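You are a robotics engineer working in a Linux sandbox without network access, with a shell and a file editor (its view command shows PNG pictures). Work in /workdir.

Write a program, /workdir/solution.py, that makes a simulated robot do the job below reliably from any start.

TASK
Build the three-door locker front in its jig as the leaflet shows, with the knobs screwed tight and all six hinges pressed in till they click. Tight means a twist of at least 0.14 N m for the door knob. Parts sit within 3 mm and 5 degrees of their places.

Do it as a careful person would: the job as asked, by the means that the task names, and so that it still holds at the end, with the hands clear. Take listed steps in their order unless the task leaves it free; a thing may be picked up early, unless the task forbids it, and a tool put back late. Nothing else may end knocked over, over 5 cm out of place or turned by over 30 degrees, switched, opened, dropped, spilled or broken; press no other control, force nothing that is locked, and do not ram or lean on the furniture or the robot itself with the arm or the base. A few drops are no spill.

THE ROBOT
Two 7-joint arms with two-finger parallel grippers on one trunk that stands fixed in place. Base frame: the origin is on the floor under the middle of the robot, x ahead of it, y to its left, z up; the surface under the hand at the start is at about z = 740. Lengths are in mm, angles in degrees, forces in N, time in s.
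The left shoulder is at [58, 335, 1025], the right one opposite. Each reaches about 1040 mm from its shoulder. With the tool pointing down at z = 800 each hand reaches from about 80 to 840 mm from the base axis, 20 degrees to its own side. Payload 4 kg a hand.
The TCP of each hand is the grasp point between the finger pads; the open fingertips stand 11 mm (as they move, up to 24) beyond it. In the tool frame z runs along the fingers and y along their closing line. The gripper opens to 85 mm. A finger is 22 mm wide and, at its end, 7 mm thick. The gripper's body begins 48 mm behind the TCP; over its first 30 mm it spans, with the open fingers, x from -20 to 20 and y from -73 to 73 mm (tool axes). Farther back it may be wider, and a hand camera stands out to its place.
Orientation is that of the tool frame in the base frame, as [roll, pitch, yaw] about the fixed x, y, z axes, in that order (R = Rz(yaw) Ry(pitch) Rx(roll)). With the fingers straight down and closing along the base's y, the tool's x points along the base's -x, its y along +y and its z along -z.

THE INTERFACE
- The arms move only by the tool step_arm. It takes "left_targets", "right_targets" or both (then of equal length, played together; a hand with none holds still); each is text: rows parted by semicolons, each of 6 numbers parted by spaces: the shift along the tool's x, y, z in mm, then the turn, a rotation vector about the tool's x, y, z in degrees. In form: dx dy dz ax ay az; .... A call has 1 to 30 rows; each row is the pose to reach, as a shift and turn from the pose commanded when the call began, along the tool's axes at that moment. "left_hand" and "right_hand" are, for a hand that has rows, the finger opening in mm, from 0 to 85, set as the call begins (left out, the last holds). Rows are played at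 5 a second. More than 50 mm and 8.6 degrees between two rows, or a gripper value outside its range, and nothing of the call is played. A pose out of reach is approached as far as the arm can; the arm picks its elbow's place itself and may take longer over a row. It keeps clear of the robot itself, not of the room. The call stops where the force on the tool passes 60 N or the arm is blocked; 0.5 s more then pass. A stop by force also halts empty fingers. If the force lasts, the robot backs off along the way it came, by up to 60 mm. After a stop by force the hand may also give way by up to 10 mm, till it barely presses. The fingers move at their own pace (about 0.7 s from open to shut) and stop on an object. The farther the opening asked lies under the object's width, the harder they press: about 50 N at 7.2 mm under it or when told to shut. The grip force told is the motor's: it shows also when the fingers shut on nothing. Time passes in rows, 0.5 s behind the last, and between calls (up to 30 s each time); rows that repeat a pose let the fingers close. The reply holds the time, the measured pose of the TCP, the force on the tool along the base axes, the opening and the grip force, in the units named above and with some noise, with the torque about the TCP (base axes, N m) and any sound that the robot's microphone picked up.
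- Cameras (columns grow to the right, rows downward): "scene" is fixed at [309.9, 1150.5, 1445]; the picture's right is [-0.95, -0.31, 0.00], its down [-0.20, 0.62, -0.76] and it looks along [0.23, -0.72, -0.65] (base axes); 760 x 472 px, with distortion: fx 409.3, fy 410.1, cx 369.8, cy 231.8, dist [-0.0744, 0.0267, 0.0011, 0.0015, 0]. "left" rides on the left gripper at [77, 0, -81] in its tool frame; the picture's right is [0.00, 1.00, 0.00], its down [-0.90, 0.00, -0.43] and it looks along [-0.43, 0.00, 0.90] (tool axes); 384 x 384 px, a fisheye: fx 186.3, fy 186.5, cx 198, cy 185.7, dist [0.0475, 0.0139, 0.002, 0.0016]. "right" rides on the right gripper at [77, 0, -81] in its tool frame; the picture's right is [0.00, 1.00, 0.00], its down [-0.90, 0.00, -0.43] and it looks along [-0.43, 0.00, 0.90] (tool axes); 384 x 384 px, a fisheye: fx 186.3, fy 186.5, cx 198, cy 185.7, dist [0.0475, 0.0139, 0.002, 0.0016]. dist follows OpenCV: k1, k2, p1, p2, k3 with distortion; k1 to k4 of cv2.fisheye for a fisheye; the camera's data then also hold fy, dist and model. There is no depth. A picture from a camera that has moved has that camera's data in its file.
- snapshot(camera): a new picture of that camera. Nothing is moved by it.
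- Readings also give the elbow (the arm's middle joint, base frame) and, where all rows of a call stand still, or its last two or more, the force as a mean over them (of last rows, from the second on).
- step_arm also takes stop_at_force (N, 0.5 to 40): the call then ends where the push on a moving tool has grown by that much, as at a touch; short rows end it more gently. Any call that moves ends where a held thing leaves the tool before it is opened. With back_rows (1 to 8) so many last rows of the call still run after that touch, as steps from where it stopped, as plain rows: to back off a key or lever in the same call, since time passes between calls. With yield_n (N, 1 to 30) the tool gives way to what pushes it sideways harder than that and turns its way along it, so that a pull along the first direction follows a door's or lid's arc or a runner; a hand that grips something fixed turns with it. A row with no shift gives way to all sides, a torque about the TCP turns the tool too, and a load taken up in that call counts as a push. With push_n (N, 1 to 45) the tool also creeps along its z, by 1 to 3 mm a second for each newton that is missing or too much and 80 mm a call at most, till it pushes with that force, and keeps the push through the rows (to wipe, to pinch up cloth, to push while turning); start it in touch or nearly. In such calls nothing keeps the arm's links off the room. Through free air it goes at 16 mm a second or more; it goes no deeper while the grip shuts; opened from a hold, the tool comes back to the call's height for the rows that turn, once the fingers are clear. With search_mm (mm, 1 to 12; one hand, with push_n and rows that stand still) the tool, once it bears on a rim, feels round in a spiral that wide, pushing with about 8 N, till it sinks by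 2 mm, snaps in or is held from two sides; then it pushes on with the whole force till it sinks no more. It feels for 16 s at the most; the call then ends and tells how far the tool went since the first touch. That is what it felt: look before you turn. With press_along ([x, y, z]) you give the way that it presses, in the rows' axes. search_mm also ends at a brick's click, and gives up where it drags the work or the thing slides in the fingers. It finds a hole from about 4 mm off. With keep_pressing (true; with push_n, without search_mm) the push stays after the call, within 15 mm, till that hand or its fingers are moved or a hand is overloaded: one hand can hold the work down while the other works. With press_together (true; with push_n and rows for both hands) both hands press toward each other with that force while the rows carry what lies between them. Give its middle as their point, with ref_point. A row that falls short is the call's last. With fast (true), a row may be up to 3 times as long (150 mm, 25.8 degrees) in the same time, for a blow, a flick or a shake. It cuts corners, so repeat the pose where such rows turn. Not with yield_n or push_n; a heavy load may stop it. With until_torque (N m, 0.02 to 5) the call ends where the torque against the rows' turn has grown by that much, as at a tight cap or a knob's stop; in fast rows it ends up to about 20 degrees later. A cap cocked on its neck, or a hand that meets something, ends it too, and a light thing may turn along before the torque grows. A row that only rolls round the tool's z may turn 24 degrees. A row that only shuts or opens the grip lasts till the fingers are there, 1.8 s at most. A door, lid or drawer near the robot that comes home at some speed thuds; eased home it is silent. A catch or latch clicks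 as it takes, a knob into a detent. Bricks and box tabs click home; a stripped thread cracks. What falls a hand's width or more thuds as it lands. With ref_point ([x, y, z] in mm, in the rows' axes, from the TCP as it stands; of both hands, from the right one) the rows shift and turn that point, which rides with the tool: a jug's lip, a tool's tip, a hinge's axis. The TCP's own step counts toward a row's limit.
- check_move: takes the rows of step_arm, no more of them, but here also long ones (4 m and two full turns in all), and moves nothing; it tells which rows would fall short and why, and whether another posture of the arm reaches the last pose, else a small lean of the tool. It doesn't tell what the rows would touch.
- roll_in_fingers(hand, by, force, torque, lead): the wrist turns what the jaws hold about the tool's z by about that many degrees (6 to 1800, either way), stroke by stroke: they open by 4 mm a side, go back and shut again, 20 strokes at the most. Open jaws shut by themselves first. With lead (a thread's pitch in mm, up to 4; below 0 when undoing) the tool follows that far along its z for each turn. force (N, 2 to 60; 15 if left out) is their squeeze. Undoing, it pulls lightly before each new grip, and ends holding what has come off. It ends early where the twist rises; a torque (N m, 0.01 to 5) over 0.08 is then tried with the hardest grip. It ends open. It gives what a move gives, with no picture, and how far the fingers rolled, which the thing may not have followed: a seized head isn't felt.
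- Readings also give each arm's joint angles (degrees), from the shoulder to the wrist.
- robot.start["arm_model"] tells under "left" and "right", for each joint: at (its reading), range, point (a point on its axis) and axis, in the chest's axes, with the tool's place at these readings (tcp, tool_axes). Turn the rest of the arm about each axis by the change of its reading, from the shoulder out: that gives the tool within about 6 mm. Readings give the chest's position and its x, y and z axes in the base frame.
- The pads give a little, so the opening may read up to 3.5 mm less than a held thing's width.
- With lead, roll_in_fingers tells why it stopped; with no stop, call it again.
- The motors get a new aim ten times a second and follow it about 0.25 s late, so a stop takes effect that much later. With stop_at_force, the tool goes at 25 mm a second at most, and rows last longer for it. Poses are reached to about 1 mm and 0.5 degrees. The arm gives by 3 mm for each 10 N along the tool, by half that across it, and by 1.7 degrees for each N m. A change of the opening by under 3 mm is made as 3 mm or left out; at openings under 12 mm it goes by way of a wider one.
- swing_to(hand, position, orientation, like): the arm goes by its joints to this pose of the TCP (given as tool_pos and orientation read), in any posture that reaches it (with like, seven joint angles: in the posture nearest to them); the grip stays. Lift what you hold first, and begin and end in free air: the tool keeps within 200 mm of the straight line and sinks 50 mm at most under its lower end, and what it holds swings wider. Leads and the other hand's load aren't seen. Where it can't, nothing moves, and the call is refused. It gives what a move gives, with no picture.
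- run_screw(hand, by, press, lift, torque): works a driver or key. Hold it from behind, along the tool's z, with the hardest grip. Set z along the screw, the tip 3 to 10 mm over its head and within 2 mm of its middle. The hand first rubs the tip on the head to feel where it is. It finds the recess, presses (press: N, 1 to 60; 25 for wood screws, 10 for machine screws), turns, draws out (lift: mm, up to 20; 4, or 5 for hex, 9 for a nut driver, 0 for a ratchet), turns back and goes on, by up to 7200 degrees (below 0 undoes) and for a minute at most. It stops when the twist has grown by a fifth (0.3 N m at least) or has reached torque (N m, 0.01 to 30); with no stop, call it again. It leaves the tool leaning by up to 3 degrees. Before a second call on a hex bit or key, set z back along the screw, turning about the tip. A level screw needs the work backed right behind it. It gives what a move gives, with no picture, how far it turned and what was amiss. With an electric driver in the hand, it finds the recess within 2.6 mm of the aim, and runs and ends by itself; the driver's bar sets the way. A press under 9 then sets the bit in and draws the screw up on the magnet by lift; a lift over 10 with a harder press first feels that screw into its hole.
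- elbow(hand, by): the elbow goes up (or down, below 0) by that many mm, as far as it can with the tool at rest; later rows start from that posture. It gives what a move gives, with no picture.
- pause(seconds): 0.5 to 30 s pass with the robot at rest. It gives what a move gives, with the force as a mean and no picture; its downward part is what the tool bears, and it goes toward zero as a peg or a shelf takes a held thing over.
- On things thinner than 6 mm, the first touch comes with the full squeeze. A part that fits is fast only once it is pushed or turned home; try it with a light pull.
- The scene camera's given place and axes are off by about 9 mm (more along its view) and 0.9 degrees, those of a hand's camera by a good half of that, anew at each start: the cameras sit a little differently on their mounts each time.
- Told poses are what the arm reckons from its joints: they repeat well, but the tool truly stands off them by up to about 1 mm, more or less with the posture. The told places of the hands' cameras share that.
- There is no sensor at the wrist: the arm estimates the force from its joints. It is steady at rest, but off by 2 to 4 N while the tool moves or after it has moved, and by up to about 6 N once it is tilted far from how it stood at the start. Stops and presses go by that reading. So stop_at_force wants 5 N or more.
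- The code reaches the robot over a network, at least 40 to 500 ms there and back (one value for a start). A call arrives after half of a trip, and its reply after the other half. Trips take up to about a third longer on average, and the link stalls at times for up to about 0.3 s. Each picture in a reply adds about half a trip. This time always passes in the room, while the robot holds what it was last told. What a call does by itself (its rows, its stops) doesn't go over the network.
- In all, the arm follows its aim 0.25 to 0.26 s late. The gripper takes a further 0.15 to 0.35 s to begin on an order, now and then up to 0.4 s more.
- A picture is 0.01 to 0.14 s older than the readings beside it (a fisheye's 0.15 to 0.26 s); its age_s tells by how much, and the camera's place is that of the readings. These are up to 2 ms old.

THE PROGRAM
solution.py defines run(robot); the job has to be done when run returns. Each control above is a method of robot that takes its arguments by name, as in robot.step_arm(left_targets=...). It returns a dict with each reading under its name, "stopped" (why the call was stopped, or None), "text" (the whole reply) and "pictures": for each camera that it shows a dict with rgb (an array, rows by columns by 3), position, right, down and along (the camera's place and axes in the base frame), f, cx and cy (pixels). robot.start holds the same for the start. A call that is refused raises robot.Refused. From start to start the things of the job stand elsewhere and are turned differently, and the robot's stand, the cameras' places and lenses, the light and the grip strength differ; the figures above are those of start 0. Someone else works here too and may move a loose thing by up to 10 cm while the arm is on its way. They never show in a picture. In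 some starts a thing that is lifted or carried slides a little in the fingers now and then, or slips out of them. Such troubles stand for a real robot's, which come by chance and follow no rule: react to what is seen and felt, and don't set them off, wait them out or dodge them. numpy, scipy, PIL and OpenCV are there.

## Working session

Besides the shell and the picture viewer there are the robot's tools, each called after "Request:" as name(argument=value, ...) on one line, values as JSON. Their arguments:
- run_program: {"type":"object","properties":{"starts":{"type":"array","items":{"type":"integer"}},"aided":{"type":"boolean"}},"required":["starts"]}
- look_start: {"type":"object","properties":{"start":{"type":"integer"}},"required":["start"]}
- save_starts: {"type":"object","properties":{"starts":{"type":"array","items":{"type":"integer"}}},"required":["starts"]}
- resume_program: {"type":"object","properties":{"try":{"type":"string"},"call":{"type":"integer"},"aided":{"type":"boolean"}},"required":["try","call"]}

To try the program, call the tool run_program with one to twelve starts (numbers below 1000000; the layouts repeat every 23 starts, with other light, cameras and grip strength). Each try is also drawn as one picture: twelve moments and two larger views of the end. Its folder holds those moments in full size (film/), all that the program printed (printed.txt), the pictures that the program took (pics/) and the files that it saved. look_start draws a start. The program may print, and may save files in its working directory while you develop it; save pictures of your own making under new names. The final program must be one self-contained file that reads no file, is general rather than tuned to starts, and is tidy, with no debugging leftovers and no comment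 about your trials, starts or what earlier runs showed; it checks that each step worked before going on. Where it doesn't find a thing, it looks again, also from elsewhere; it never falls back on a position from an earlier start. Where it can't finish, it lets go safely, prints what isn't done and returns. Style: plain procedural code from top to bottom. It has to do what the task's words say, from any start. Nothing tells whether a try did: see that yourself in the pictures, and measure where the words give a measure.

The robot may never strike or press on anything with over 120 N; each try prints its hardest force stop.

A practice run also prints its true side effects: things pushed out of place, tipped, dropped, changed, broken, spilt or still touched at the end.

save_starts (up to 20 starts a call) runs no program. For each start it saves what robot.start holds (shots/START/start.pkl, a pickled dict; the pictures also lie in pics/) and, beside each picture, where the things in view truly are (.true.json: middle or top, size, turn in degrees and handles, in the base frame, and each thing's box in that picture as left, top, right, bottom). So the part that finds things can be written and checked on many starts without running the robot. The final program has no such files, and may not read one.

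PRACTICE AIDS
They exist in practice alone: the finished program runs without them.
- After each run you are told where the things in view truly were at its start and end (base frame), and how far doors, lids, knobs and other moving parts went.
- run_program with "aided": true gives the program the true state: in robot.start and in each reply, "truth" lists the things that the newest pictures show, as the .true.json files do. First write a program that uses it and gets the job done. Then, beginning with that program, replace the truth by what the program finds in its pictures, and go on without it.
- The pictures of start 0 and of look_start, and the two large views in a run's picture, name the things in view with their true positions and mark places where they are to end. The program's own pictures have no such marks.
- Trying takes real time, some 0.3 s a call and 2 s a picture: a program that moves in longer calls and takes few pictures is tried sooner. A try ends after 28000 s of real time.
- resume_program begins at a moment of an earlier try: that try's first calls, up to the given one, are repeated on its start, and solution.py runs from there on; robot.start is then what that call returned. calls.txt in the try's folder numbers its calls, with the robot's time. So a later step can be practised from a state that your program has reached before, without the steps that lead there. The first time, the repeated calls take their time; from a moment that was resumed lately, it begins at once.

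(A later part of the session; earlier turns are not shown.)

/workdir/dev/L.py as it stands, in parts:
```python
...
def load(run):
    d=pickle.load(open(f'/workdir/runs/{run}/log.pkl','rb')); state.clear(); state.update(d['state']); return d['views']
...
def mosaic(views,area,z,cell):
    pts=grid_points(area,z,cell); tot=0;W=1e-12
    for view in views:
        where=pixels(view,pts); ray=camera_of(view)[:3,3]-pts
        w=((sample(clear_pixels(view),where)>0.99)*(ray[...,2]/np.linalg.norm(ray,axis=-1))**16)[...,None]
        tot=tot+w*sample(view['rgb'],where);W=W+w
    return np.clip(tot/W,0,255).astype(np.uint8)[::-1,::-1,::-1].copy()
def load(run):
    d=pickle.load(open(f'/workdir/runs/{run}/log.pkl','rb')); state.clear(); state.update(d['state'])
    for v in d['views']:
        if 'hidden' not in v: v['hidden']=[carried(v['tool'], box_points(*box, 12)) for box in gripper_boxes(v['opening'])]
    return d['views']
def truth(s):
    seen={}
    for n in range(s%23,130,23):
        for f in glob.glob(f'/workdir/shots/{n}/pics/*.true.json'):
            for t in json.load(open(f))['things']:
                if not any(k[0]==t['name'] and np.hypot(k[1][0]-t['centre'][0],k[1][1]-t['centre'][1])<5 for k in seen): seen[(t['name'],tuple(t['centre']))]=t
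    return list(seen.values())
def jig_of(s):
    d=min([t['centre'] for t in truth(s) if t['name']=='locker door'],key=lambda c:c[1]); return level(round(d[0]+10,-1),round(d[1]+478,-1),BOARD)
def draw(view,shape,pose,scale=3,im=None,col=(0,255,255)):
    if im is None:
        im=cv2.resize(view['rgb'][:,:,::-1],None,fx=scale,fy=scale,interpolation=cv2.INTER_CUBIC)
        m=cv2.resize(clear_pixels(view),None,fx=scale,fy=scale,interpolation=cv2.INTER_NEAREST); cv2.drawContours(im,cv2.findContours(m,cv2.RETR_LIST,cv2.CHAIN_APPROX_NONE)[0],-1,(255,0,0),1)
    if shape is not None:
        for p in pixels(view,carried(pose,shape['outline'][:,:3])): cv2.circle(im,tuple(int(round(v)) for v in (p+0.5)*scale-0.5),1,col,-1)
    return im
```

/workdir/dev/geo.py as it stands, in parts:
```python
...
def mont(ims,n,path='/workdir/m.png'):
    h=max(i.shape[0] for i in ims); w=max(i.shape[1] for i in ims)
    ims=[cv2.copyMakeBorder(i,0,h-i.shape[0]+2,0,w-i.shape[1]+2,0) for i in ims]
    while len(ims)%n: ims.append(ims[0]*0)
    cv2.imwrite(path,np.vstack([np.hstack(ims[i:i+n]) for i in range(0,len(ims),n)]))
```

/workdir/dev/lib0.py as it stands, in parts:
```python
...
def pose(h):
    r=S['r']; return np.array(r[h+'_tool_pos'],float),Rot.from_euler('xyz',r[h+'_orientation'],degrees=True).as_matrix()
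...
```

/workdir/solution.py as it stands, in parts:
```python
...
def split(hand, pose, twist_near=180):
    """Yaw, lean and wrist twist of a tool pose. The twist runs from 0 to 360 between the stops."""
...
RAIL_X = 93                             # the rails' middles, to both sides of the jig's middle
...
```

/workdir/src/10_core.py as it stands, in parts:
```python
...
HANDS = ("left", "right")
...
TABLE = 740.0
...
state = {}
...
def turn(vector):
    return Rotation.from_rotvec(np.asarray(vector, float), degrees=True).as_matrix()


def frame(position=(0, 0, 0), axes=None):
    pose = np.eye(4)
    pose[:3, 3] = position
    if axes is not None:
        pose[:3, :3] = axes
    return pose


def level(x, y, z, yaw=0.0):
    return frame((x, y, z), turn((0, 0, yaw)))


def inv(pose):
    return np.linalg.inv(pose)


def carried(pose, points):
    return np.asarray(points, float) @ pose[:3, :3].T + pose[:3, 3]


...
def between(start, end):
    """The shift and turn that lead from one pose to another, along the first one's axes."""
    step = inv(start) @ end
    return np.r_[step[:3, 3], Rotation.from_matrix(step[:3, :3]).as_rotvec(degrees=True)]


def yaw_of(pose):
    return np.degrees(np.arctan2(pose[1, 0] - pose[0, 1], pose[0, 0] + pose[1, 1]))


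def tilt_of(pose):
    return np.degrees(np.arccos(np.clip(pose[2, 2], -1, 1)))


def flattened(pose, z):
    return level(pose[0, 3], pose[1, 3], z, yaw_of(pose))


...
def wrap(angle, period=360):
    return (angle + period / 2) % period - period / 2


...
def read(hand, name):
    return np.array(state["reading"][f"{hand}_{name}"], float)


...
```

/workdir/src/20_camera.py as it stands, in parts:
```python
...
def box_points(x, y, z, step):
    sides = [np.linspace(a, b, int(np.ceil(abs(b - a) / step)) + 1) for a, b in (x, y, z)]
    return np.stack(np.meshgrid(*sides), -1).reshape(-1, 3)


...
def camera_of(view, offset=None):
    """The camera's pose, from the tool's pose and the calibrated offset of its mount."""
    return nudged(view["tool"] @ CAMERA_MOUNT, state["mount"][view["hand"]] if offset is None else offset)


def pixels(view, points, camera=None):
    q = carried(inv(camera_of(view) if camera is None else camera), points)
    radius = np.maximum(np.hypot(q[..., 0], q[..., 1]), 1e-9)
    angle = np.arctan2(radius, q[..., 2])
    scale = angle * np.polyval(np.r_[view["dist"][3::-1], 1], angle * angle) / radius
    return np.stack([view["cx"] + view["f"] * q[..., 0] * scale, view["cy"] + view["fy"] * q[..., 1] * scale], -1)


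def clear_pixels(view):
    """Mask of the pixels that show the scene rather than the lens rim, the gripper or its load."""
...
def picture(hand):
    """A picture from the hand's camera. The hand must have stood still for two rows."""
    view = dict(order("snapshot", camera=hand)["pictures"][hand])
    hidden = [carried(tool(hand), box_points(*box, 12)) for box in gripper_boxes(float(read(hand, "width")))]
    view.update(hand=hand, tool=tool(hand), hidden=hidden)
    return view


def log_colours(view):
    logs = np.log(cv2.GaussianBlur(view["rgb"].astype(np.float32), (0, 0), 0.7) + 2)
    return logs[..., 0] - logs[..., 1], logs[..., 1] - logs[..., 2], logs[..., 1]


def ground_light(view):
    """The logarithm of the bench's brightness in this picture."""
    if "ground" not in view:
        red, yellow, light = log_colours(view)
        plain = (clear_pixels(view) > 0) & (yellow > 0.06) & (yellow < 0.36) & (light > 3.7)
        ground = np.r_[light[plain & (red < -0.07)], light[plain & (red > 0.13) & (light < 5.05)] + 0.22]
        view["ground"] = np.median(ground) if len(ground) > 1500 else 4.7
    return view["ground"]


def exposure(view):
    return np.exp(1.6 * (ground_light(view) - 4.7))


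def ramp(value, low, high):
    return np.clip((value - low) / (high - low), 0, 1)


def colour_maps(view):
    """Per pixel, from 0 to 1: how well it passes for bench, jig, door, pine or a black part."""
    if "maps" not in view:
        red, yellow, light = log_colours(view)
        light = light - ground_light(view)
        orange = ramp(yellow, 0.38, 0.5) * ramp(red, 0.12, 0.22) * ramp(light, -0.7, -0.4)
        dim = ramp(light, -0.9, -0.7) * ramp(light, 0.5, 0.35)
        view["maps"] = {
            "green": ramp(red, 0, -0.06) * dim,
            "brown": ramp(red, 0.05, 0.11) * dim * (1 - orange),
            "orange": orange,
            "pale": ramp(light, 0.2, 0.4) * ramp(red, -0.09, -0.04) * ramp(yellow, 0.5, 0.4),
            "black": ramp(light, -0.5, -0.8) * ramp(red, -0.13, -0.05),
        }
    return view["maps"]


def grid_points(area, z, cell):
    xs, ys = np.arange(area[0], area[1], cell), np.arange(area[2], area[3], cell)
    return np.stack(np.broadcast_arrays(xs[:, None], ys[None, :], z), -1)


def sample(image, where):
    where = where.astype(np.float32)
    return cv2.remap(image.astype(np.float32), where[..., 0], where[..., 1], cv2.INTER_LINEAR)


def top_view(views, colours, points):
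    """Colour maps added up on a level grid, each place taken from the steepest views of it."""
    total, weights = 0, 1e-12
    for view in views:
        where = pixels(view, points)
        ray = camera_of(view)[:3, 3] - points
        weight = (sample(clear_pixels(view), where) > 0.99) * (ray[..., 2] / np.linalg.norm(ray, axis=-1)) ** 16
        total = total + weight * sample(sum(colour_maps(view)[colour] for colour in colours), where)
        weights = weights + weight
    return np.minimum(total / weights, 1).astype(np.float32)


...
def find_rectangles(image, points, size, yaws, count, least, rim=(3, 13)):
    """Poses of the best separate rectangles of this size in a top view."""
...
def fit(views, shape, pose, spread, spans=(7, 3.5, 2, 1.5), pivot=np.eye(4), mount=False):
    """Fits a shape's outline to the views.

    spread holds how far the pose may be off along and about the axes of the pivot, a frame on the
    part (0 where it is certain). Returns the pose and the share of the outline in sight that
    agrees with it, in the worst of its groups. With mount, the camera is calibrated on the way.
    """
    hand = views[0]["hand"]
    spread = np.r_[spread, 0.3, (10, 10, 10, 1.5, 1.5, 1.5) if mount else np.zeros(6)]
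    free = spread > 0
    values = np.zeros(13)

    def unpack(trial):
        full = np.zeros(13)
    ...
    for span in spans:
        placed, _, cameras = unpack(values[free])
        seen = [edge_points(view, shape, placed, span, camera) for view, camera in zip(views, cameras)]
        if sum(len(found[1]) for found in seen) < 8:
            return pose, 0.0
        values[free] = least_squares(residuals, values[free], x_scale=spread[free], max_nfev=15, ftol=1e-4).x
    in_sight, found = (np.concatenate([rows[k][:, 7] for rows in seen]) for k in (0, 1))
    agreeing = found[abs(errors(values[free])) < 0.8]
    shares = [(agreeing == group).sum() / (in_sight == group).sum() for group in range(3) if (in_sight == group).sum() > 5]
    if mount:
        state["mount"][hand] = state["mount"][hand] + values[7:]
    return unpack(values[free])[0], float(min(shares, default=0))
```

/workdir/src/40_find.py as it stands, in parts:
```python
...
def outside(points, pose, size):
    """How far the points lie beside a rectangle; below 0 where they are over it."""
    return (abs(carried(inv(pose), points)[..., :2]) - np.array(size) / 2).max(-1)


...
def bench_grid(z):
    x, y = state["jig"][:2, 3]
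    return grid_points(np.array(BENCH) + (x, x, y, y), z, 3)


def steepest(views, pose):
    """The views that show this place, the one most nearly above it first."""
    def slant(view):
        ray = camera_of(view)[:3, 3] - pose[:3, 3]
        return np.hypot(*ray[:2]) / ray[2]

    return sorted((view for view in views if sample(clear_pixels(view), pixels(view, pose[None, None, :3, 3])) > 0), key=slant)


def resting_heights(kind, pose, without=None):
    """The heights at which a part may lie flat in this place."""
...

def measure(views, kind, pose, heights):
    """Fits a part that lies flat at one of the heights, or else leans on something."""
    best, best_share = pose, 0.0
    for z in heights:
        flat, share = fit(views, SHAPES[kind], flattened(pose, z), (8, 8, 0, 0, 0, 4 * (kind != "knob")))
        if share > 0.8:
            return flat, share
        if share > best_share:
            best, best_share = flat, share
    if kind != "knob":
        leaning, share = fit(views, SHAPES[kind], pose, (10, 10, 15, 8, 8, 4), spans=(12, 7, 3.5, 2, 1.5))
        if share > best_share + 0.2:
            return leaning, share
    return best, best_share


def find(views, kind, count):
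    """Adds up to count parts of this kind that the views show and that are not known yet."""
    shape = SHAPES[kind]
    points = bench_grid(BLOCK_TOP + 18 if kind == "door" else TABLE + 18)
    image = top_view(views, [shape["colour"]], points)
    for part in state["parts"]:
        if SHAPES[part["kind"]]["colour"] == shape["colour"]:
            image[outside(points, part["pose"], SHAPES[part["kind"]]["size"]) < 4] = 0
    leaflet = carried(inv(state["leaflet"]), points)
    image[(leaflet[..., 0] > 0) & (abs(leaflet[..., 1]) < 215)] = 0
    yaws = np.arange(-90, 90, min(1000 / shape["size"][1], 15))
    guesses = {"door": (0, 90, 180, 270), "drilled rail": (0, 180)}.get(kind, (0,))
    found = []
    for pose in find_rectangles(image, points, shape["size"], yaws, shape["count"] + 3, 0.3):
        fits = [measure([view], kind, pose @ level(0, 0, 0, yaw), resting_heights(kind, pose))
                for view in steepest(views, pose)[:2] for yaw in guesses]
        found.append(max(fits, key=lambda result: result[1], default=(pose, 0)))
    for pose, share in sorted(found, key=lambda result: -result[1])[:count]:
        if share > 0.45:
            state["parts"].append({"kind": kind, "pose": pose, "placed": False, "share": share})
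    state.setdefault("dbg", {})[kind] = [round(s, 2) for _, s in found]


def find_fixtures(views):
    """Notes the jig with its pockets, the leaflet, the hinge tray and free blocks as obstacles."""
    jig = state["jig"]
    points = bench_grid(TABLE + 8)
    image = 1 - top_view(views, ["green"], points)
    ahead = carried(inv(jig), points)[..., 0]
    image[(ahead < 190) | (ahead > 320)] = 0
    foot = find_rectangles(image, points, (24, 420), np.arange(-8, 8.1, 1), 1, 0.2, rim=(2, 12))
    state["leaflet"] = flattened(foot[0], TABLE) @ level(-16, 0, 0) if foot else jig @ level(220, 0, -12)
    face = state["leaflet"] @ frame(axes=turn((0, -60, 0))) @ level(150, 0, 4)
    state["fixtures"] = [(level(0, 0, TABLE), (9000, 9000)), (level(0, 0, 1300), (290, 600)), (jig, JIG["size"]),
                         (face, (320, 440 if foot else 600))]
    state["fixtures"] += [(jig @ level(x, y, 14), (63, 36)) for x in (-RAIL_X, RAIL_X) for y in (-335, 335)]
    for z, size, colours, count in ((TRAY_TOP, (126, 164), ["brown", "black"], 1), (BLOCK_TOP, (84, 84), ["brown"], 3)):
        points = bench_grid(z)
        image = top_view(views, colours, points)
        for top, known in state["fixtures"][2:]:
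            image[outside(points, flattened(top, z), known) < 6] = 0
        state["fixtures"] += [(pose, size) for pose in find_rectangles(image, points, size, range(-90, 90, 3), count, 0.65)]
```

```bash
cd /workdir; python3 - <<'E'
s=open('src/20_camera.py').read()
s=s.replace('''    shares = [(agreeing == group).sum() / (in_sight == group).sum() for group in range(3) if (in_sight == group).sum() > 5]
''','''    shares = [((agreeing == group).sum() + 0.5) / ((in_sight == group).sum() + 1) for group in set(shape["outline"][:, 7])]
''').replace('float(min(shares, default=0))','float(np.mean(shares) + min(shares)) / 2')
s=s.replace('''    agrees with it, in the worst of its groups. With mount''','''    agrees with it; its worst group counts most. With mount''')
open('src/20_camera.py','w').write(s)
s=open('src/40_find.py').read()
s=s.replace('''        if share > best_share + 0.2:
            return leaning, share
''','''        if share > best_share + 0.15 and (tilt_of(leaning) > 3.5 or abs(leaning[2, 3] - best[2, 3]) > 4):
            return leaning, share
''').replace('steepest(views, pose)[:2]','steepest(views, pose)[:3]')
open('src/40_find.py','w').write(s)
E
cat > dev/chkfind.py <<'E'
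exec(open('/workdir/dev/L.py').read())
import time
N={'door':'locker door','hinge':'knock-in hinge','knob':'door knob'}
for run in sys.argv[1:]:
    s=int(run.split('start')[1])
    V=load(run); sv=[v for v in V if 'calib' not in v['stack'] and 'calibrate' not in v['stack']][:6]; J=jig_of(s)
    state.update(jig=J,parts=[]); t=time.time()
    find_fixtures(sv)
    for k in SHAPES: find(sv,k,SHAPES[k]['count'])
    T=truth(s); out=[]
    for k in SHAPES:
        P=[p for p in state['parts'] if p['kind']==k]
        if len(P)<SHAPES[k]['count']: out.append(f'MISSING {k}')
        for t in T:
            if t['name']==N.get(k,k) and P:
                p=min(P,key=lambda p:np.hypot(*(p['pose'][:2,3]-t['centre'][:2])))['pose']; d=np.hypot(*(p[:2,3]-t['centre'][:2]))
                dy=wrap(yaw_of(p)-t['yaw']-90*(k!='stile'),360/len(SHAPES[k]['turns'])) if k!='knob' else 0
                if d>4.5 or abs(dy)>(3 if k=='hinge' else 1.2) or tilt_of(p)>0.1: out.append(f"{k} d{d:.1f} y{dy:.1f} t{tilt_of(p):.1f} z{p[2,3]:.0f}")
    sc={k[:4]:(sorted(v)[::-1]+[0]*9)[SHAPES[k]['count']-1:SHAPES[k]['count']+1] for k,v in state['dbg'].items()}
    print(s,between(J,state['leaflet'])[[0,1,5]].round(),sc,out)
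E
python3 dev/chkfind.py 010_start{0,1,2,3,4,5,6,7,8,9,10,11}; python3 - <<'E'
exec(open('/workdir/dev/L.py').read())
V=load('010_start8'); sv=[v for v in V if 'calib' not in v['stack']]; state.update(jig=jig_of(8),parts=[])
a=mosaic(sv,(400,1050,-100,700),748,1.5)
V=load('010_start3'); sv=[v for v in V if 'calib' not in v['stack']]; state.update(jig=jig_of(3),parts=[])
pts=grid_points((250,900,-400,400),758,1.5); b=(top_view(sv,['black'],pts)[::-1,::-1]*255).astype(np.uint8)
mont([a,cv2.cvtColor(b,cv2.COLOR_GRAY2BGR)],2)
E
```

```text
0 [242.  41.   0.] {'door': [0.85, 0], 'dril': [0.96, 0.43], 'plai': [0.9, 0.5], 'stil': [0.97, 0.16], 'hing': [0.73, 0.45], 'knob': [0.8, 0.58]} []
1 [245. -34.  -1.] {'door': [0.94, 0], 'dril': [0.94, 0.42], 'plai': [0.84, 0.41], 'stil': [0.97, 0.25], 'hing': [0.71, 0.46], 'knob': [0.91, 0.34]} []
2 [236.  22.   3.] {'door': [0.88, 0], 'dril': [0.85, 0.39], 'plai': [0.83, 0.18], 'stil': [0.95, 0.27], 'hing': [0.84, 0.4], 'knob': [0.88, 0.7]} []
3 [218.  25.   2.] {'door': [0.93, 0], 'dril': [0.88, 0.32], 'plai': [0.82, 0.28], 'stil': [0.97, 0.17], 'hing': [0.47, 0.35], 'knob': [0.39, 0.31]} ['hinge d61.1 y0.2 t0.0 z756', 'MISSING knob', 'knob d101.5 y0.0 t0.0 z760']
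4 [224.  71.  -1.] {'door': [0.85, 0], 'dril': [0.88, 0.34], 'plai': [0.89, 0.23], 'stil': [0.97, 0.22], 'hing': [0.84, 0.52], 'knob': [0.88, 0.36]} []
5 [227.  27.  -2.] {'door': [0.91, 0], 'dril': [0.74, 0.31], 'plai': [0.78, 0.3], 'stil': [0.96, 0], 'hing': [0.86, 0.5], 'knob': [0.82, 0.23]} ['hinge d0.8 y-0.8 t3.6 z755']
6 [221. -49.   1.] {'door': [0.97, 0], 'dril': [0.89, 0.38], 'plai': [0.85, 0.28], 'stil': [0.25, 0.2], 'hing': [0.87, 0.4], 'knob': [0.69, 0.61]} ['MISSING stile', 'stile d351.2 y24.7 t0.0 z758']
7 [233. -26.   5.] {'door': [0.96, 0], 'dril': [0.92, 0.36], 'plai': [0.79, 0.21], 'stil': [0.97, 0.06], 'hing': [0.86, 0.53], 'knob': [0.8, 0.36]} []
8 [290. -58.  -1.] {'door': [0.88, 0], 'dril': [0.83, 0.43], 'plai': [0.91, 0.47], 'stil': [0.97, 0.57], 'hing': [0.8, 0.42], 'knob': [0.8, 0.45]} []
9 [239.  -1.   1.] {'door': [0.87, 0], 'dril': [0.6, 0.33], 'plai': [0.67, 0.32], 'stil': [0.96, 0.26], 'hing': [0.81, 0.41], 'knob': [0.72, 0.31]} ['hinge d1.5 y0.2 t1.6 z759']
10 [242. -18.  -5.] {'door': [0.72, 0], 'dril': [0.92, 0.34], 'plai': [0.86, 0.64], 'stil': [0.89, 0.24], 'hing': [0.85, 0.43], 'knob': [0.53, 0.36]} ['hinge d3.4 y1.3 t6.7 z751', 'knob d5.8 y0.0 t0.0 z760']
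11 [233. -24.  -3.] {'door': [0.89, 0], 'dril': [0.8, 0.4], 'plai': [0.86, 0.65], 'stil': [0.97, 0.28], 'hing': [0.86, 0.57], 'knob': [0.91, 0.34]} ['door d1.2 y-0.1 t6.7 z766']
```

View /workdir/m.png

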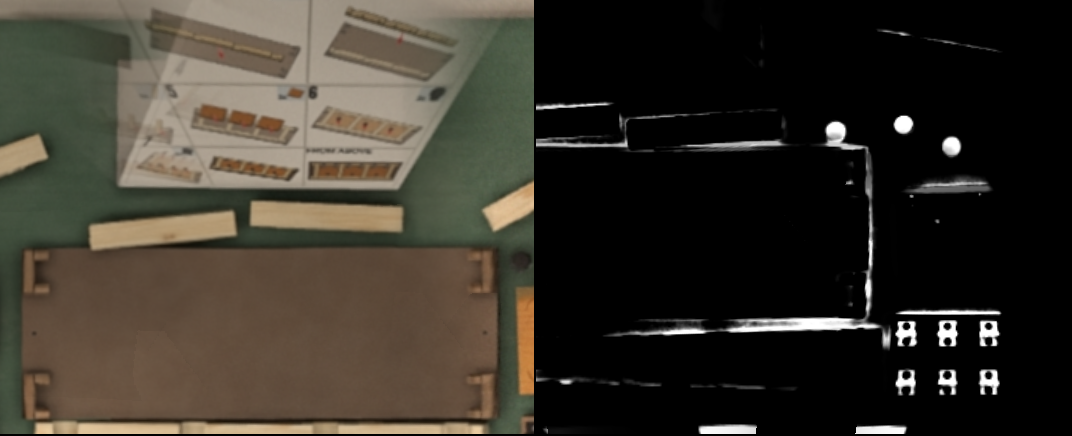

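```bash
cd /workdir; python3 - <<'E'
s=open('src/40_find.py').read()
s=s.replace('''    """The views that show this place, the one most nearly above it first."""
    def slant(view):
        ray = camera_of(view)[:3, 3] - pose[:3, 3]
        return np.hypot(*ray[:2]) / ray[2]
''','''    """The views that show this place, the closest and steepest first."""
    def slant(view):
        ray = camera_of(view)[:3, 3] - pose[:3, 3]
        return np.hypot(*ray[:2]) / ray[2] + np.linalg.norm(ray) / 400
''')
s=s.replace('''    image = 1 - top_view(views, ["green"], points)
    ahead = carried(inv(jig), points)[..., 0]
    image[(ahead < 190) | (ahead > 320)] = 0
''','''    ahead = carried(inv(jig), points)[..., 0]
    image = (1 - top_view(views, ["green"], points)) * (ahead > 185) * ramp(ahead, 600, 200)
''')
open('src/40_find.py','w').write(s)
s=open('src/20_camera.py').read()
s=s.replace('''        weight = (sample(clear_pixels(view), where) > 0.99) * (ray[..., 2] / np.linalg.norm(ray, axis=-1)) ** 16
''','''        distance = np.linalg.norm(ray, axis=-1)
        weight = (sample(clear_pixels(view), where) > 0.99) * (ray[..., 2] / distance) ** 16 * (300 / distance) ** 3
''')
open('src/20_camera.py','w').write(s)
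E
sed -i "s/; sv=\[v for v in V if 'calib' not in v\['stack'\] and 'calibrate' not in v\['stack'\]\]\[:6\];/; sv=V[:20];/" dev/chkfind.py
python3 dev/chkfind.py 010_start{0,1,2,3,4,5,6,7,8,9,10,11}; python3 - <<'E'
exec(open('/workdir/dev/L.py').read())
V=load('010_start6'); P=level(751,864,758,-32); ims=[]
for v in steepest(V,P)[:3]:
    p,q=fit([v],SHAPES['stile'],P,(8,8,0,0,0,4)); print(between(P,p),q); ims.append(draw(v,SHAPES['stile'],p,2)[:500])
mont(ims,3)
E
```

```text
0 [242.  41.   0.] {'door': [0.93, 0], 'dril': [0.96, 0.43], 'plai': [0.9, 0.5], 'stil': [0.97, 0.16], 'hing': [0.81, 0.51], 'knob': [0.8, 0.55]} []
1 [245. -34.  -1.] {'door': [0.96, 0], 'dril': [0.94, 0.42], 'plai': [0.84, 0.44], 'stil': [0.97, 0.25], 'hing': [0.52, 0.52], 'knob': [0.55, 0.34]} ['hinge d62.5 y0.0 t0.0 z765', 'knob d83.6 y0.0 t0.0 z760']
2 [236.  22.   3.] {'door': [0.93, 0], 'dril': [0.85, 0.41], 'plai': [0.81, 0.36], 'stil': [0.95, 0.27], 'hing': [0.84, 0.49], 'knob': [0.88, 0.66]} []
3 [218.  25.   2.] {'door': [0.92, 0], 'dril': [0.88, 0.34], 'plai': [0.82, 0.61], 'stil': [0.97, 0.16], 'hing': [0.84, 0.4], 'knob': [0.66, 0.55]} []
4 [224.  71.  -1.] {'door': [0.96, 0], 'dril': [0.88, 0.34], 'plai': [0.89, 0.23], 'stil': [0.97, 0.22], 'hing': [0.89, 0.44], 'knob': [0.88, 0.36]} []
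5 [179. -34.   0.] {'door': [0.97, 0], 'dril': [0.74, 0.31], 'plai': [0.78, 0.39], 'stil': [0.96, 0.23], 'hing': [0.52, 0.48], 'knob': [0.82, 0.31]} ['hinge d0.3 y-0.7 t4.4 z756']
6 [221. -49.   1.] {'door': [0.95, 0], 'dril': [0.89, 0.4], 'plai': [0.97, 0.28], 'stil': [0.25, 0.2], 'hing': [0.82, 0.38], 'knob': [0.8, 0.61]} ['MISSING stile', 'stile d351.2 y24.7 t0.0 z758', 'hinge d7.1 y-0.1 t0.0 z765']
7 [233. -26.   5.] {'door': [0.96, 0], 'dril': [0.92, 0.36], 'plai': [0.79, 0.24], 'stil': [0.97, 0.06], 'hing': [0.86, 0.43], 'knob': [0.88, 0.36]} []
8 [197.  10.  -7.] {'door': [0.9, 0], 'dril': [0.83, 0.43], 'plai': [0.91, 0.5], 'stil': [0.97, 0.14], 'hing': [0.57, 0.53], 'knob': [0.82, 0.61]} ['hinge d2.8 y0.1 t2.1 z752']
9 [239.  -1.   1.] {'door': [0.95, 0], 'dril': [0.6, 0.33], 'plai': [0.67, 0.31], 'stil': [0.96, 0.26], 'hing': [0.7, 0.43], 'knob': [0.72, 0.54]} ['hinge d8.0 y-0.3 t0.0 z765']
10 [ 182. -166.    1.] {'door': [0.88, 0], 'dril': [0.92, 0.34], 'plai': [0.86, 0.34], 'stil': [0.39, 0.3], 'hing': [0.85, 0.42], 'knob': [0.77, 0.55]} ['MISSING stile', 'stile d285.3 y0.5 t0.0 z758', 'stile d558.9 y-6.5 t0.0 z758', 'hinge d2.9 y1.2 t6.8 z752']
11 [179. -52.   0.] {'door': [0.83, 0], 'dril': [0.8, 0.52], 'plai': [0.86, 0.62], 'stil': [0.62, 0.45], 'hing': [0.86, 0.58], 'knob': [0.91, 0.34]} ['door d1.2 y-0.1 t6.7 z766']
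[-0.46  0.2   0.    0.    0.   -0.02] 0.9053846153846155
```

```bash
cd /workdir; python3 - <<'E'
exec(open('/workdir/dev/L.py').read())
ims=[]
for s,kind,area in ((1,'hinge',(220,420,-280,-60)),(5,'hinge',(220,420,-380,-160)),(8,'hinge',(270,470,-280,-60)),(6,'stile',(650,880,740,1040))):
    V=load(f'010_start{s}'); state.update(jig=jig_of(s),parts=[]); sh=SHAPES[kind]
    pts=grid_points(area,758,3); im=top_view(V,[sh['colour']],pts)
    c=find_rectangles(im,pts,sh['size'],np.arange(-90,90,min(1000/sh['size'][1],15)),7,0.3)
    print([(p[:2,3].round().tolist(),round(yaw_of(p))) for p in c])
    ims+=[mosaic(V,area,758,0.75),cv2.cvtColor(cv2.resize((im[::-1,::-1]*255).astype(np.uint8),None,fx=4,fy=4),cv2.COLOR_GRAY2BGR)]
mont(ims,4)
E
```

```text
[([280.0, -229.0], 0), ([346.0, -229.0], 0), ([361.0, -169.0], 0), ([280.0, -106.0], 0), ([280.0, -169.0], 0), ([364.0, -106.0], 0)]
[([277.0, -269.0], 0), ([277.0, -206.0], 0), ([277.0, -329.0], 0), ([346.0, -329.0], 0), ([361.0, -269.0], 0), ([364.0, -206.0], 0)]
[([327.0, -229.0], 0), ([396.0, -229.0], 0), ([414.0, -106.0], 0), ([414.0, -169.0], 0), ([330.0, -169.0], 0), ([330.0, -106.0], 0)]
[([755.0, 872.0], -31)]
```

View /workdir/m.png

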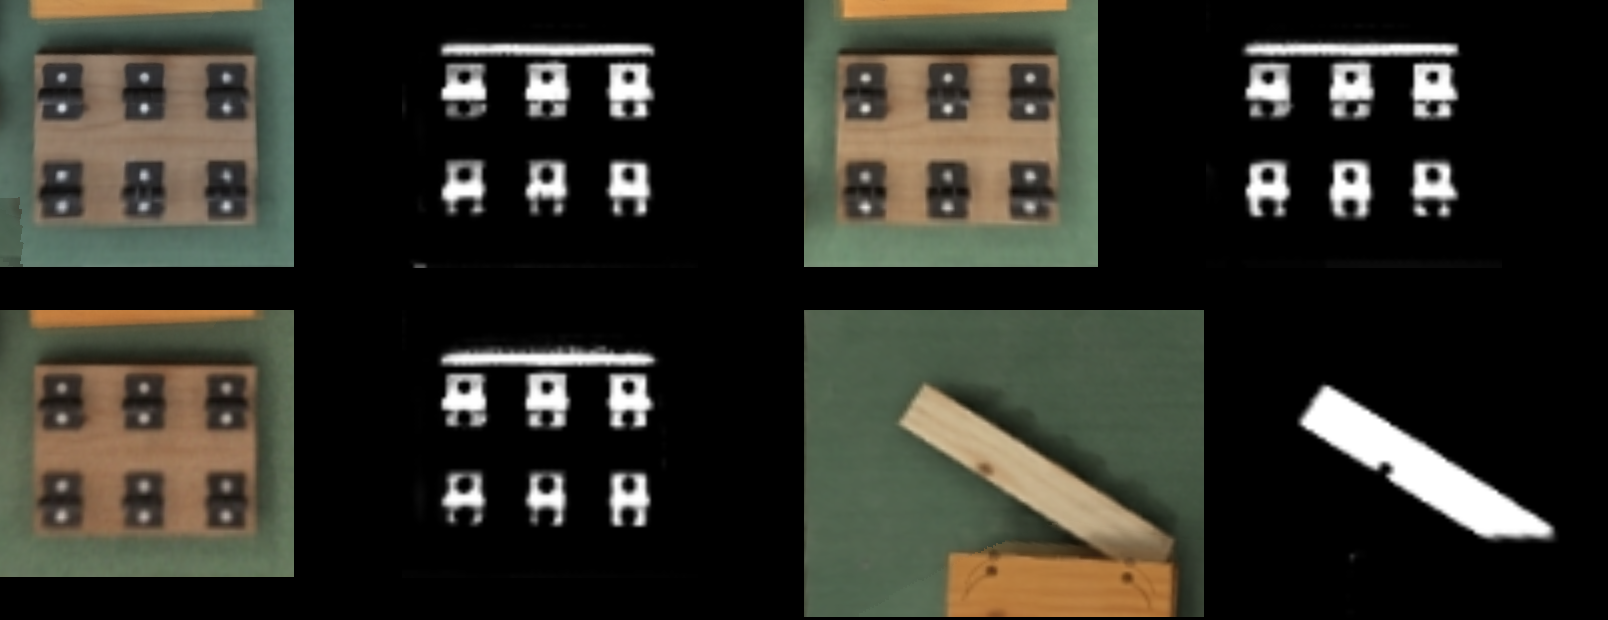

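```bash
cd /workdir; python3 - <<'E'
exec(open('/workdir/dev/L.py').read())
for s in range(12):
    V=load(f'010_start{s}'); J=jig_of(s); out=[]
    H=np.array([carried(J,(x+dx,y+dy,4)) for x in (-225,-151) for y in (-416,-478,-540) for dx in (-17,17) for dy in (-9,9)])
    K=np.array([[t['centre'][0]+dx,t['centre'][1]+dy,763] for t in truth(s) if t['name']=='door knob' for dx,dy in ((0,0),(8,0),(-8,0),(0,8),(0,-8))])
    S=np.array([carried(J,(-122,y,-5)) for y in range(-540,-416,10)])
    G=np.array([carried(J,(x,y,-12)) for x in (-250,-100,250) for y in (-620,-600)])
    for P in (H,K,S,G):
        vals=[]
        for v in V:
            if v['hand']!='right': continue
            if P is S and camera_of(v)[0,3]<S[0,0]+60: continue
            w=pixels(v,P[None]); ok=sample(clear_pixels(v),w)[0]>.99
            r,y,l=log_colours(v); vals+=list(np.stack([sample(r,w)[0],sample(y,w)[0],sample(l,w)[0]-ground_light(v)],1)[ok])
        out.append(np.percentile(vals,[10,90],axis=0).T.round(2).tolist())
    print(s,*out)
for s in range(23):
    T=truth(s); D=[level(*t['centre'][:2],0,t['yaw']+90) for t in T if t['name']=='locker door']
    for t in T:
        if t['name'] in ('stile','plain rail','drilled rail'):
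            L=111 if t['name']=='stile' else 337
            P=carried(level(*t['centre'][:2],0,t['yaw']+90*(L>200)),box_points((-18,18),(-L,L),(0,0),2))
            m=min(outside(P,d,(147,157)).min() for d in D)
            if m<6: print('layout',s,t['name'],t['centre'],round(m,1))
E
```

```text
0 [[0.07, 0.16], [0.1, 0.2], [-0.97, -0.6]] [[0.08, 0.14], [0.16, 0.26], [-1.21, -0.98]] [[0.23, 0.43], [0.51, 0.76], [-1.74, -1.18]] [[-0.2, -0.15], [0.24, 0.26], [-0.01, 0.13]]
1 [[-0.01, 0.07], [-0.05, 0.03], [-0.87, -0.55]] [[0.0, 0.05], [-0.02, 0.06], [-1.16, -0.77]] [[0.06, 0.24], [0.24, 0.39], [-1.56, -1.11]] [[-0.28, -0.22], [0.11, 0.13], [0.02, 0.17]]
2 [[0.06, 0.16], [0.05, 0.16], [-0.93, -0.55]] [[0.07, 0.14], [0.1, 0.19], [-1.13, -0.85]] [[0.14, 0.38], [0.38, 0.7], [-1.65, -1.19]] [[-0.21, -0.15], [0.2, 0.23], [0.01, 0.24]]
3 [[0.1, 0.2], [0.13, 0.27], [-0.86, -0.55]] [[0.11, 0.15], [0.17, 0.27], [-1.22, -0.81]] [[0.11, 0.33], [0.43, 0.62], [-1.59, -0.96]] [[-0.17, -0.11], [0.27, 0.29], [0.02, 0.16]]
4 [[0.07, 0.15], [0.06, 0.15], [-0.9, -0.59]] [[0.08, 0.12], [0.1, 0.18], [-1.11, -0.87]] [[0.13, 0.33], [0.34, 0.52], [-1.54, -1.17]] [[-0.2, -0.14], [0.19, 0.22], [0.03, 0.16]]
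5 [[0.04, 0.13], [0.05, 0.15], [-0.9, -0.54]] [[0.07, 0.11], [0.09, 0.18], [-1.16, -0.88]] [[0.05, 0.37], [0.39, 0.61], [-1.61, -1.19]] [[-0.22, -0.16], [0.2, 0.22], [0.02, 0.15]]
6 [[0.07, 0.17], [0.05, 0.17], [-0.84, -0.51]] [[0.07, 0.13], [0.07, 0.18], [-1.19, -0.85]] [[0.13, 0.34], [0.36, 0.55], [-1.54, -1.14]] [[-0.21, -0.14], [0.19, 0.22], [0.03, 0.2]]
7 [[0.02, 0.1], [0.04, 0.13], [-0.93, -0.57]] [[0.04, 0.07], [0.08, 0.16], [-1.15, -0.91]] [[0.14, 0.3], [0.38, 0.56], [-1.61, -1.2]] [[-0.26, -0.2], [0.19, 0.21], [0.03, 0.2]]
8 [[0.11, 0.22], [0.07, 0.2], [-0.91, -0.58]] [[0.12, 0.19], [0.11, 0.24], [-1.24, -0.86]] [[0.18, 0.4], [0.4, 0.66], [-1.65, -1.05]] [[-0.16, -0.1], [0.22, 0.25], [-0.02, 0.14]]
9 [[0.06, 0.17], [0.03, 0.15], [-0.89, -0.55]] [[0.07, 0.13], [0.04, 0.17], [-1.22, -0.78]] [[0.04, 0.44], [0.3, 0.62], [-1.7, -0.77]] [[-0.22, -0.16], [0.17, 0.19], [0.01, 0.11]]
10 [[0.06, 0.14], [0.06, 0.16], [-0.9, -0.62]] [[0.07, 0.1], [0.09, 0.17], [-1.11, -0.79]] [[0.09, 0.29], [0.36, 0.5], [-1.48, -1.12]] [[-0.21, -0.15], [0.2, 0.22], [0.03, 0.17]]
11 [[0.04, 0.13], [-0.02, 0.08], [-0.99, -0.55]] [[0.05, 0.11], [0.02, 0.1], [-1.19, -0.93]] [[0.17, 0.36], [0.32, 0.5], [-1.64, -1.21]] [[-0.24, -0.18], [0.13, 0.16], [0.01, 0.2]]
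layout 6 stile [751.0, 864.0, 749.0] -13.6
layout 11 stile [825.0, 661.0, 749.0] -18.5
```

```bash
cd /workdir; python3 - <<'E'
s=open('src/20_camera.py').read()
a=s.index('def ground_light'); b=s.index('def exposure')
s=s[:a]+'''def ground_light(view):
    """The logarithm of the bench's brightness in this picture."""
    if "ground" not in view:
        red, yellow, light = log_colours(view)
        plain = (clear_pixels(view) > 0) & (yellow > 0.06) & (yellow < 0.36) & (light > 3.7)
        ground = np.r_[light[plain & (red < -0.07)], light[plain & (red > 0.13) & (light < 5.05)] + 0.22]
        view["ground"] = np.median(ground) if len(ground) > 1500 else 4.7
    return view["ground"]


def balance_white(views):
    """Takes out a camera's colour cast, by the green of the bench."""
    red, yellow, light = np.concatenate([np.array(log_colours(view))[:, clear_pixels(view) > 0] for view in views], 1)
    green = (red < -0.05) & (yellow > 0) & (yellow < 0.4) & (light > 3.7)
    if green.sum() > 3000:
        state["cast"][views[0]["hand"]] += (np.median(red[green]) + 0.19, np.median(yellow[green]) - 0.2)


'''+s[b:]
s=s.replace('''    return logs[..., 0] - logs[..., 1], logs[..., 1] - logs[..., 2], logs[..., 1]
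''','''    cast = state["cast"][view["hand"]]
    return logs[..., 0] - logs[..., 1] - cast[0], logs[..., 1] - logs[..., 2] - cast[1], logs[..., 1]
''')
s=s.replace('''"black": ramp(light, -0.5, -0.8) * ramp(red, -0.13, -0.05),''','''"black": ramp(light, -0.35, -0.6) * ramp(red, -0.08, 0) * ramp(yellow, 0.36, 0.26),''')
open('src/20_camera.py','w').write(s)
s=open('src/40_find.py').read()
a=s.index('def measure'); 
s=s[:a]+'''def measure(views, kind, pose, heights):
    """Fits a part that lies flat at one of the heights, or else leans on something."""
    best, best_share = pose, -1.0
    for z in heights:
        for spans in ((6, 3, 2, 1.5), (14, 7, 3.5, 2, 1.5)):
            flat, share = fit(views, SHAPES[kind], flattened(pose, z), (8, 8, 0, 0, 0, 4 * (kind != "knob")), spans)
            if share > best_share + (0.15 if z != heights[0] else 0):
                best, best_share = flat, share
            if best_share > 0.8:
                return best, best_share
    if kind != "knob":
        leaning, share = fit(views, SHAPES[kind], pose, (10, 10, 15, 8, 8, 4), (12, 7, 3.5, 2, 1.5))
        if share > max(best_share + 0.15, 0.7) and (tilt_of(leaning) > 3.5 or abs(leaning[2, 3] - best[2, 3]) > 4):
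            return leaning, share
    return best, best_share


def find(views, kind, count):
    """Adds up to count parts of this kind that the views show and that are not known yet."""
    shape = SHAPES[kind]
    points = bench_grid(BLOCK_TOP + 18 if kind == "door" else TABLE + 18)
    image = top_view(views, [shape["colour"]], points)
    for part in state["parts"]:
        if SHAPES[part["kind"]]["colour"] == shape["colour"]:
            image[outside(points, part["pose"], SHAPES[part["kind"]]["size"]) < 4] = 0
    leaflet = carried(inv(state["leaflet"]), points)
    image[(leaflet[..., 0] > 0) & (abs(leaflet[..., 1]) < 215 + leaflet[..., 0] * (shape["colour"] == "black") / 4)] = 0
    yaws = np.arange(-90, 90, min(1000 / shape["size"][1], 15))
    guesses = {"door": (0, 90, 180, 270), "drilled rail": (0, 180)}.get(kind, (0,))
    found = []
    for pose in find_rectangles(image, points, shape["size"], yaws, shape["count"] + 2, 0.3):
        fits = [(pose, 0)]
        for view in steepest(views, pose)[:3]:
            if max(share for _, share in fits) < 0.8:
                fits += [measure([view], kind, pose @ level(0, 0, 0, yaw), resting_heights(kind, pose)) for yaw in guesses]
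        found.append(max(fits, key=lambda result: result[1]))
    for pose, share in sorted(found, key=lambda result: -result[1])[:count]:
        if share > 0.55:
            state["parts"].append({"kind": kind, "pose": pose, "placed": False})
    state.setdefault("dbg", {})[kind] = [round(s, 2) for _, s in found]


def find_fixtures(views):
    """Notes the bench, the trunk, the jig with its pockets, the hinge tray and free blocks."""
    jig = state["jig"]
    state["fixtures"] = [(level(0, 0, TABLE), (9000, 9000)), (level(0, 0, 1300), (290, 600)), (jig, JIG["size"])]
    state["fixtures"] += [(jig @ level(x, y, 14), (63, 36)) for x in (-RAIL_X, RAIL_X) for y in (-335, 335)]
    for z, size, colours, count in ((TRAY_TOP, (126, 164), ["brown", "black"], 1), (BLOCK_TOP, (84, 84), ["brown"], 3)):
        points = bench_grid(z)
        image = top_view(views, colours, points)
        for top, known in state["fixtures"][2:]:
            image[outside(points, top, known) < 6] = 0
        state["fixtures"] += [(pose, size) for pose in find_rectangles(image, points, size, range(-90, 90, 3), count, 0.65)]


def find_leaflet(views):
    """Notes the leaflet, which leans back from its foot behind the jig."""
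    points = bench_grid(TABLE + 8)
    ahead = carried(inv(state["jig"]), points)[..., 0]
    image = (1 - top_view(views, ["green"], points)) * (ahead > 170) * ramp(ahead, 900, 200)
    for part in state["parts"]:
        image[outside(points, part["pose"], SHAPES[part["kind"]]["size"]) < 8] = 0
    foot = find_rectangles(image, points, (40, 420), np.arange(-8, 8.1, 1), 1, 0.3, rim=(2, 12))
    state["leaflet"] = flattened(foot[0], TABLE) @ level(-24, 0, 0) if foot else state["jig"] @ level(215, 0, -12)
    face = state["leaflet"] @ frame(axes=turn((0, -60, 0))) @ level(150, 0, 2)
    state["fixtures"].append((face, (320, 440 if foot else 600)))


def take_stock(views):
    state["leaflet"] = state["jig"] @ level(BENCH[1], 0, 0)
    find_fixtures(views)
    for kind in ("door", "drilled rail", "plain rail", "stile"):
        find(views, kind, SHAPES[kind]["count"])
    find_leaflet(views)
    for kind in ("hinge", "knob"):
        find(views, kind, SHAPES[kind]["count"])
'''
open('src/40_find.py','w').write(s)
s=open('dev/chkfind.py').read()
s=s.replace('''    find_fixtures(sv)
    for k in SHAPES: find(sv,k,SHAPES[k]['count'])
''','''    state['cast']={h:np.zeros(2) for h in HANDS}
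    for h in HANDS: balance_white([v for v in sv if v['hand']==h][:2])
    take_stock(sv)
''').replace("sc,out)","sc,out,round(time.time()-t))")
open('dev/chkfind.py','w').write(s)
E
(python3 dev/chkfind.py 010_start{0,1,2,3,4,5} > /tmp/a &  python3 dev/chkfind.py 010_start{6,7,8,9,10,11} >/tmp/b; wait; cat /tmp/a /tmp/b)
```

```text
Traceback (most recent call last):
  File "/workdir/dev/chkfind.py", line 21, in <module>
    print(s,between(J,state['leaflet'])[[0,1,5]].round(),sc,out,round(time.time()-t))
                                                                      ~~~~~~~~~~~^~
TypeError: unsupported operand type(s) for -: 'float' and 'dict'
Traceback (most recent call last):
  File "/workdir/dev/chkfind.py", line 21, in <module>
    print(s,between(J,state['leaflet'])[[0,1,5]].round(),sc,out,round(time.time()-t))
                                                                      ~~~~~~~~~~~^~
TypeError: unsupported operand type(s) for -: 'float' and 'dict'
```

```bash
cd /workdir; sed -i 's/; t=time.time()/; t0=time.time()/; s/time.time()-t))/time.time()-t0))/' dev/chkfind.py; export OMP_NUM_THREADS=1; (python3 dev/chkfind.py 010_start{0,1,2,3,4,5} > /tmp/a &  python3 dev/chkfind.py 010_start{6,7,8,9,10,11} >/tmp/b; wait; cat /tmp/a /tmp/b)
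```

```text
0 [243.  44.   0.] {'door': [0.92, 0], 'dril': [0.96, 0.43], 'plai': [0.9, 0.46], 'stil': [0.95, 0.66], 'hing': [0.82, 0.47], 'knob': [0.8, 0.57]} [] 12
1 [246. -34.  -1.] {'door': [0.9, 0], 'dril': [0.94, 0.44], 'plai': [0.83, 0.45], 'stil': [0.97, 0.73], 'hing': [0.83, 0.37], 'knob': [0.93, 0.53]} [] 12
2 [237.  25.   3.] {'door': [0.87, 0], 'dril': [0.85, 0.4], 'plai': [0.81, 0.34], 'stil': [0.95, 0.33], 'hing': [0.84, 0.46], 'knob': [0.88, 0.69]} [] 12
3 [219.  25.   2.] {'door': [0.92, 0], 'dril': [0.88, 0.32], 'plai': [0.82, 0.19], 'stil': [0.97, 0.43], 'hing': [0.84, 0.31], 'knob': [0.66, 0.42]} [] 11
4 [222.  71.  -1.] {'door': [0.89, 0], 'dril': [0.85, 0.34], 'plai': [0.89, 0.21], 'stil': [0.97, 0.52], 'hing': [0.84, 0.4], 'knob': [0.88, 0.45]} [] 11
5 [225.  27.  -2.] {'door': [0.93, 0], 'dril': [0.74, 0.32], 'plai': [0.79, 0.28], 'stil': [0.96, 0.56], 'hing': [0.84, 0.48], 'knob': [0.82, 0.53]} [] 12
6 [222. -46.   1.] {'door': [0.85, 0], 'dril': [0.89, 0.4], 'plai': [0.85, 0.22], 'stil': [0.44, 0.41], 'hing': [0.87, 0.42], 'knob': [0.8, 0.58]} ['MISSING stile', 'stile d351.2 y24.7 t0.0 z758'] 12
7 [231. -24.   5.] {'door': [0.96, 0], 'dril': [0.92, 0.37], 'plai': [0.79, 0.28], 'stil': [0.97, 0.61], 'hing': [0.88, 0.36], 'knob': [0.88, 0.66]} [] 14
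8 [204.   7.  -4.] {'door': [0.87, 0], 'dril': [0.83, 0.43], 'plai': [0.86, 0.43], 'stil': [0.97, 0.16], 'hing': [0.8, 0.42], 'knob': [0.82, 0.42]} [] 12
9 [234.   2.   1.] {'door': [0.87, 0], 'dril': [0.6, 0.34], 'plai': [0.67, 0.22], 'stil': [0.9, 0.84], 'hing': [0.84, 0.37], 'knob': [0.72, 0.5]} [] 13
10 [243. -17.  -5.] {'door': [0.83, 0], 'dril': [0.83, 0.34], 'plai': [0.86, 0.4], 'stil': [0.89, 0.62], 'hing': [0.84, 0.33], 'knob': [0.77, 0.7]} ['hinge d3.4 y1.3 t6.7 z751'] 12
11 [234. -23.  -4.] {'door': [0.83, 0], 'dril': [0.8, 0.41], 'plai': [0.86, 0.65], 'stil': [0.97, 0.61], 'hing': [0.86, 0.5], 'knob': [0.88, 0.71]} ['door d1.2 y-0.1 t6.7 z766'] 12
```

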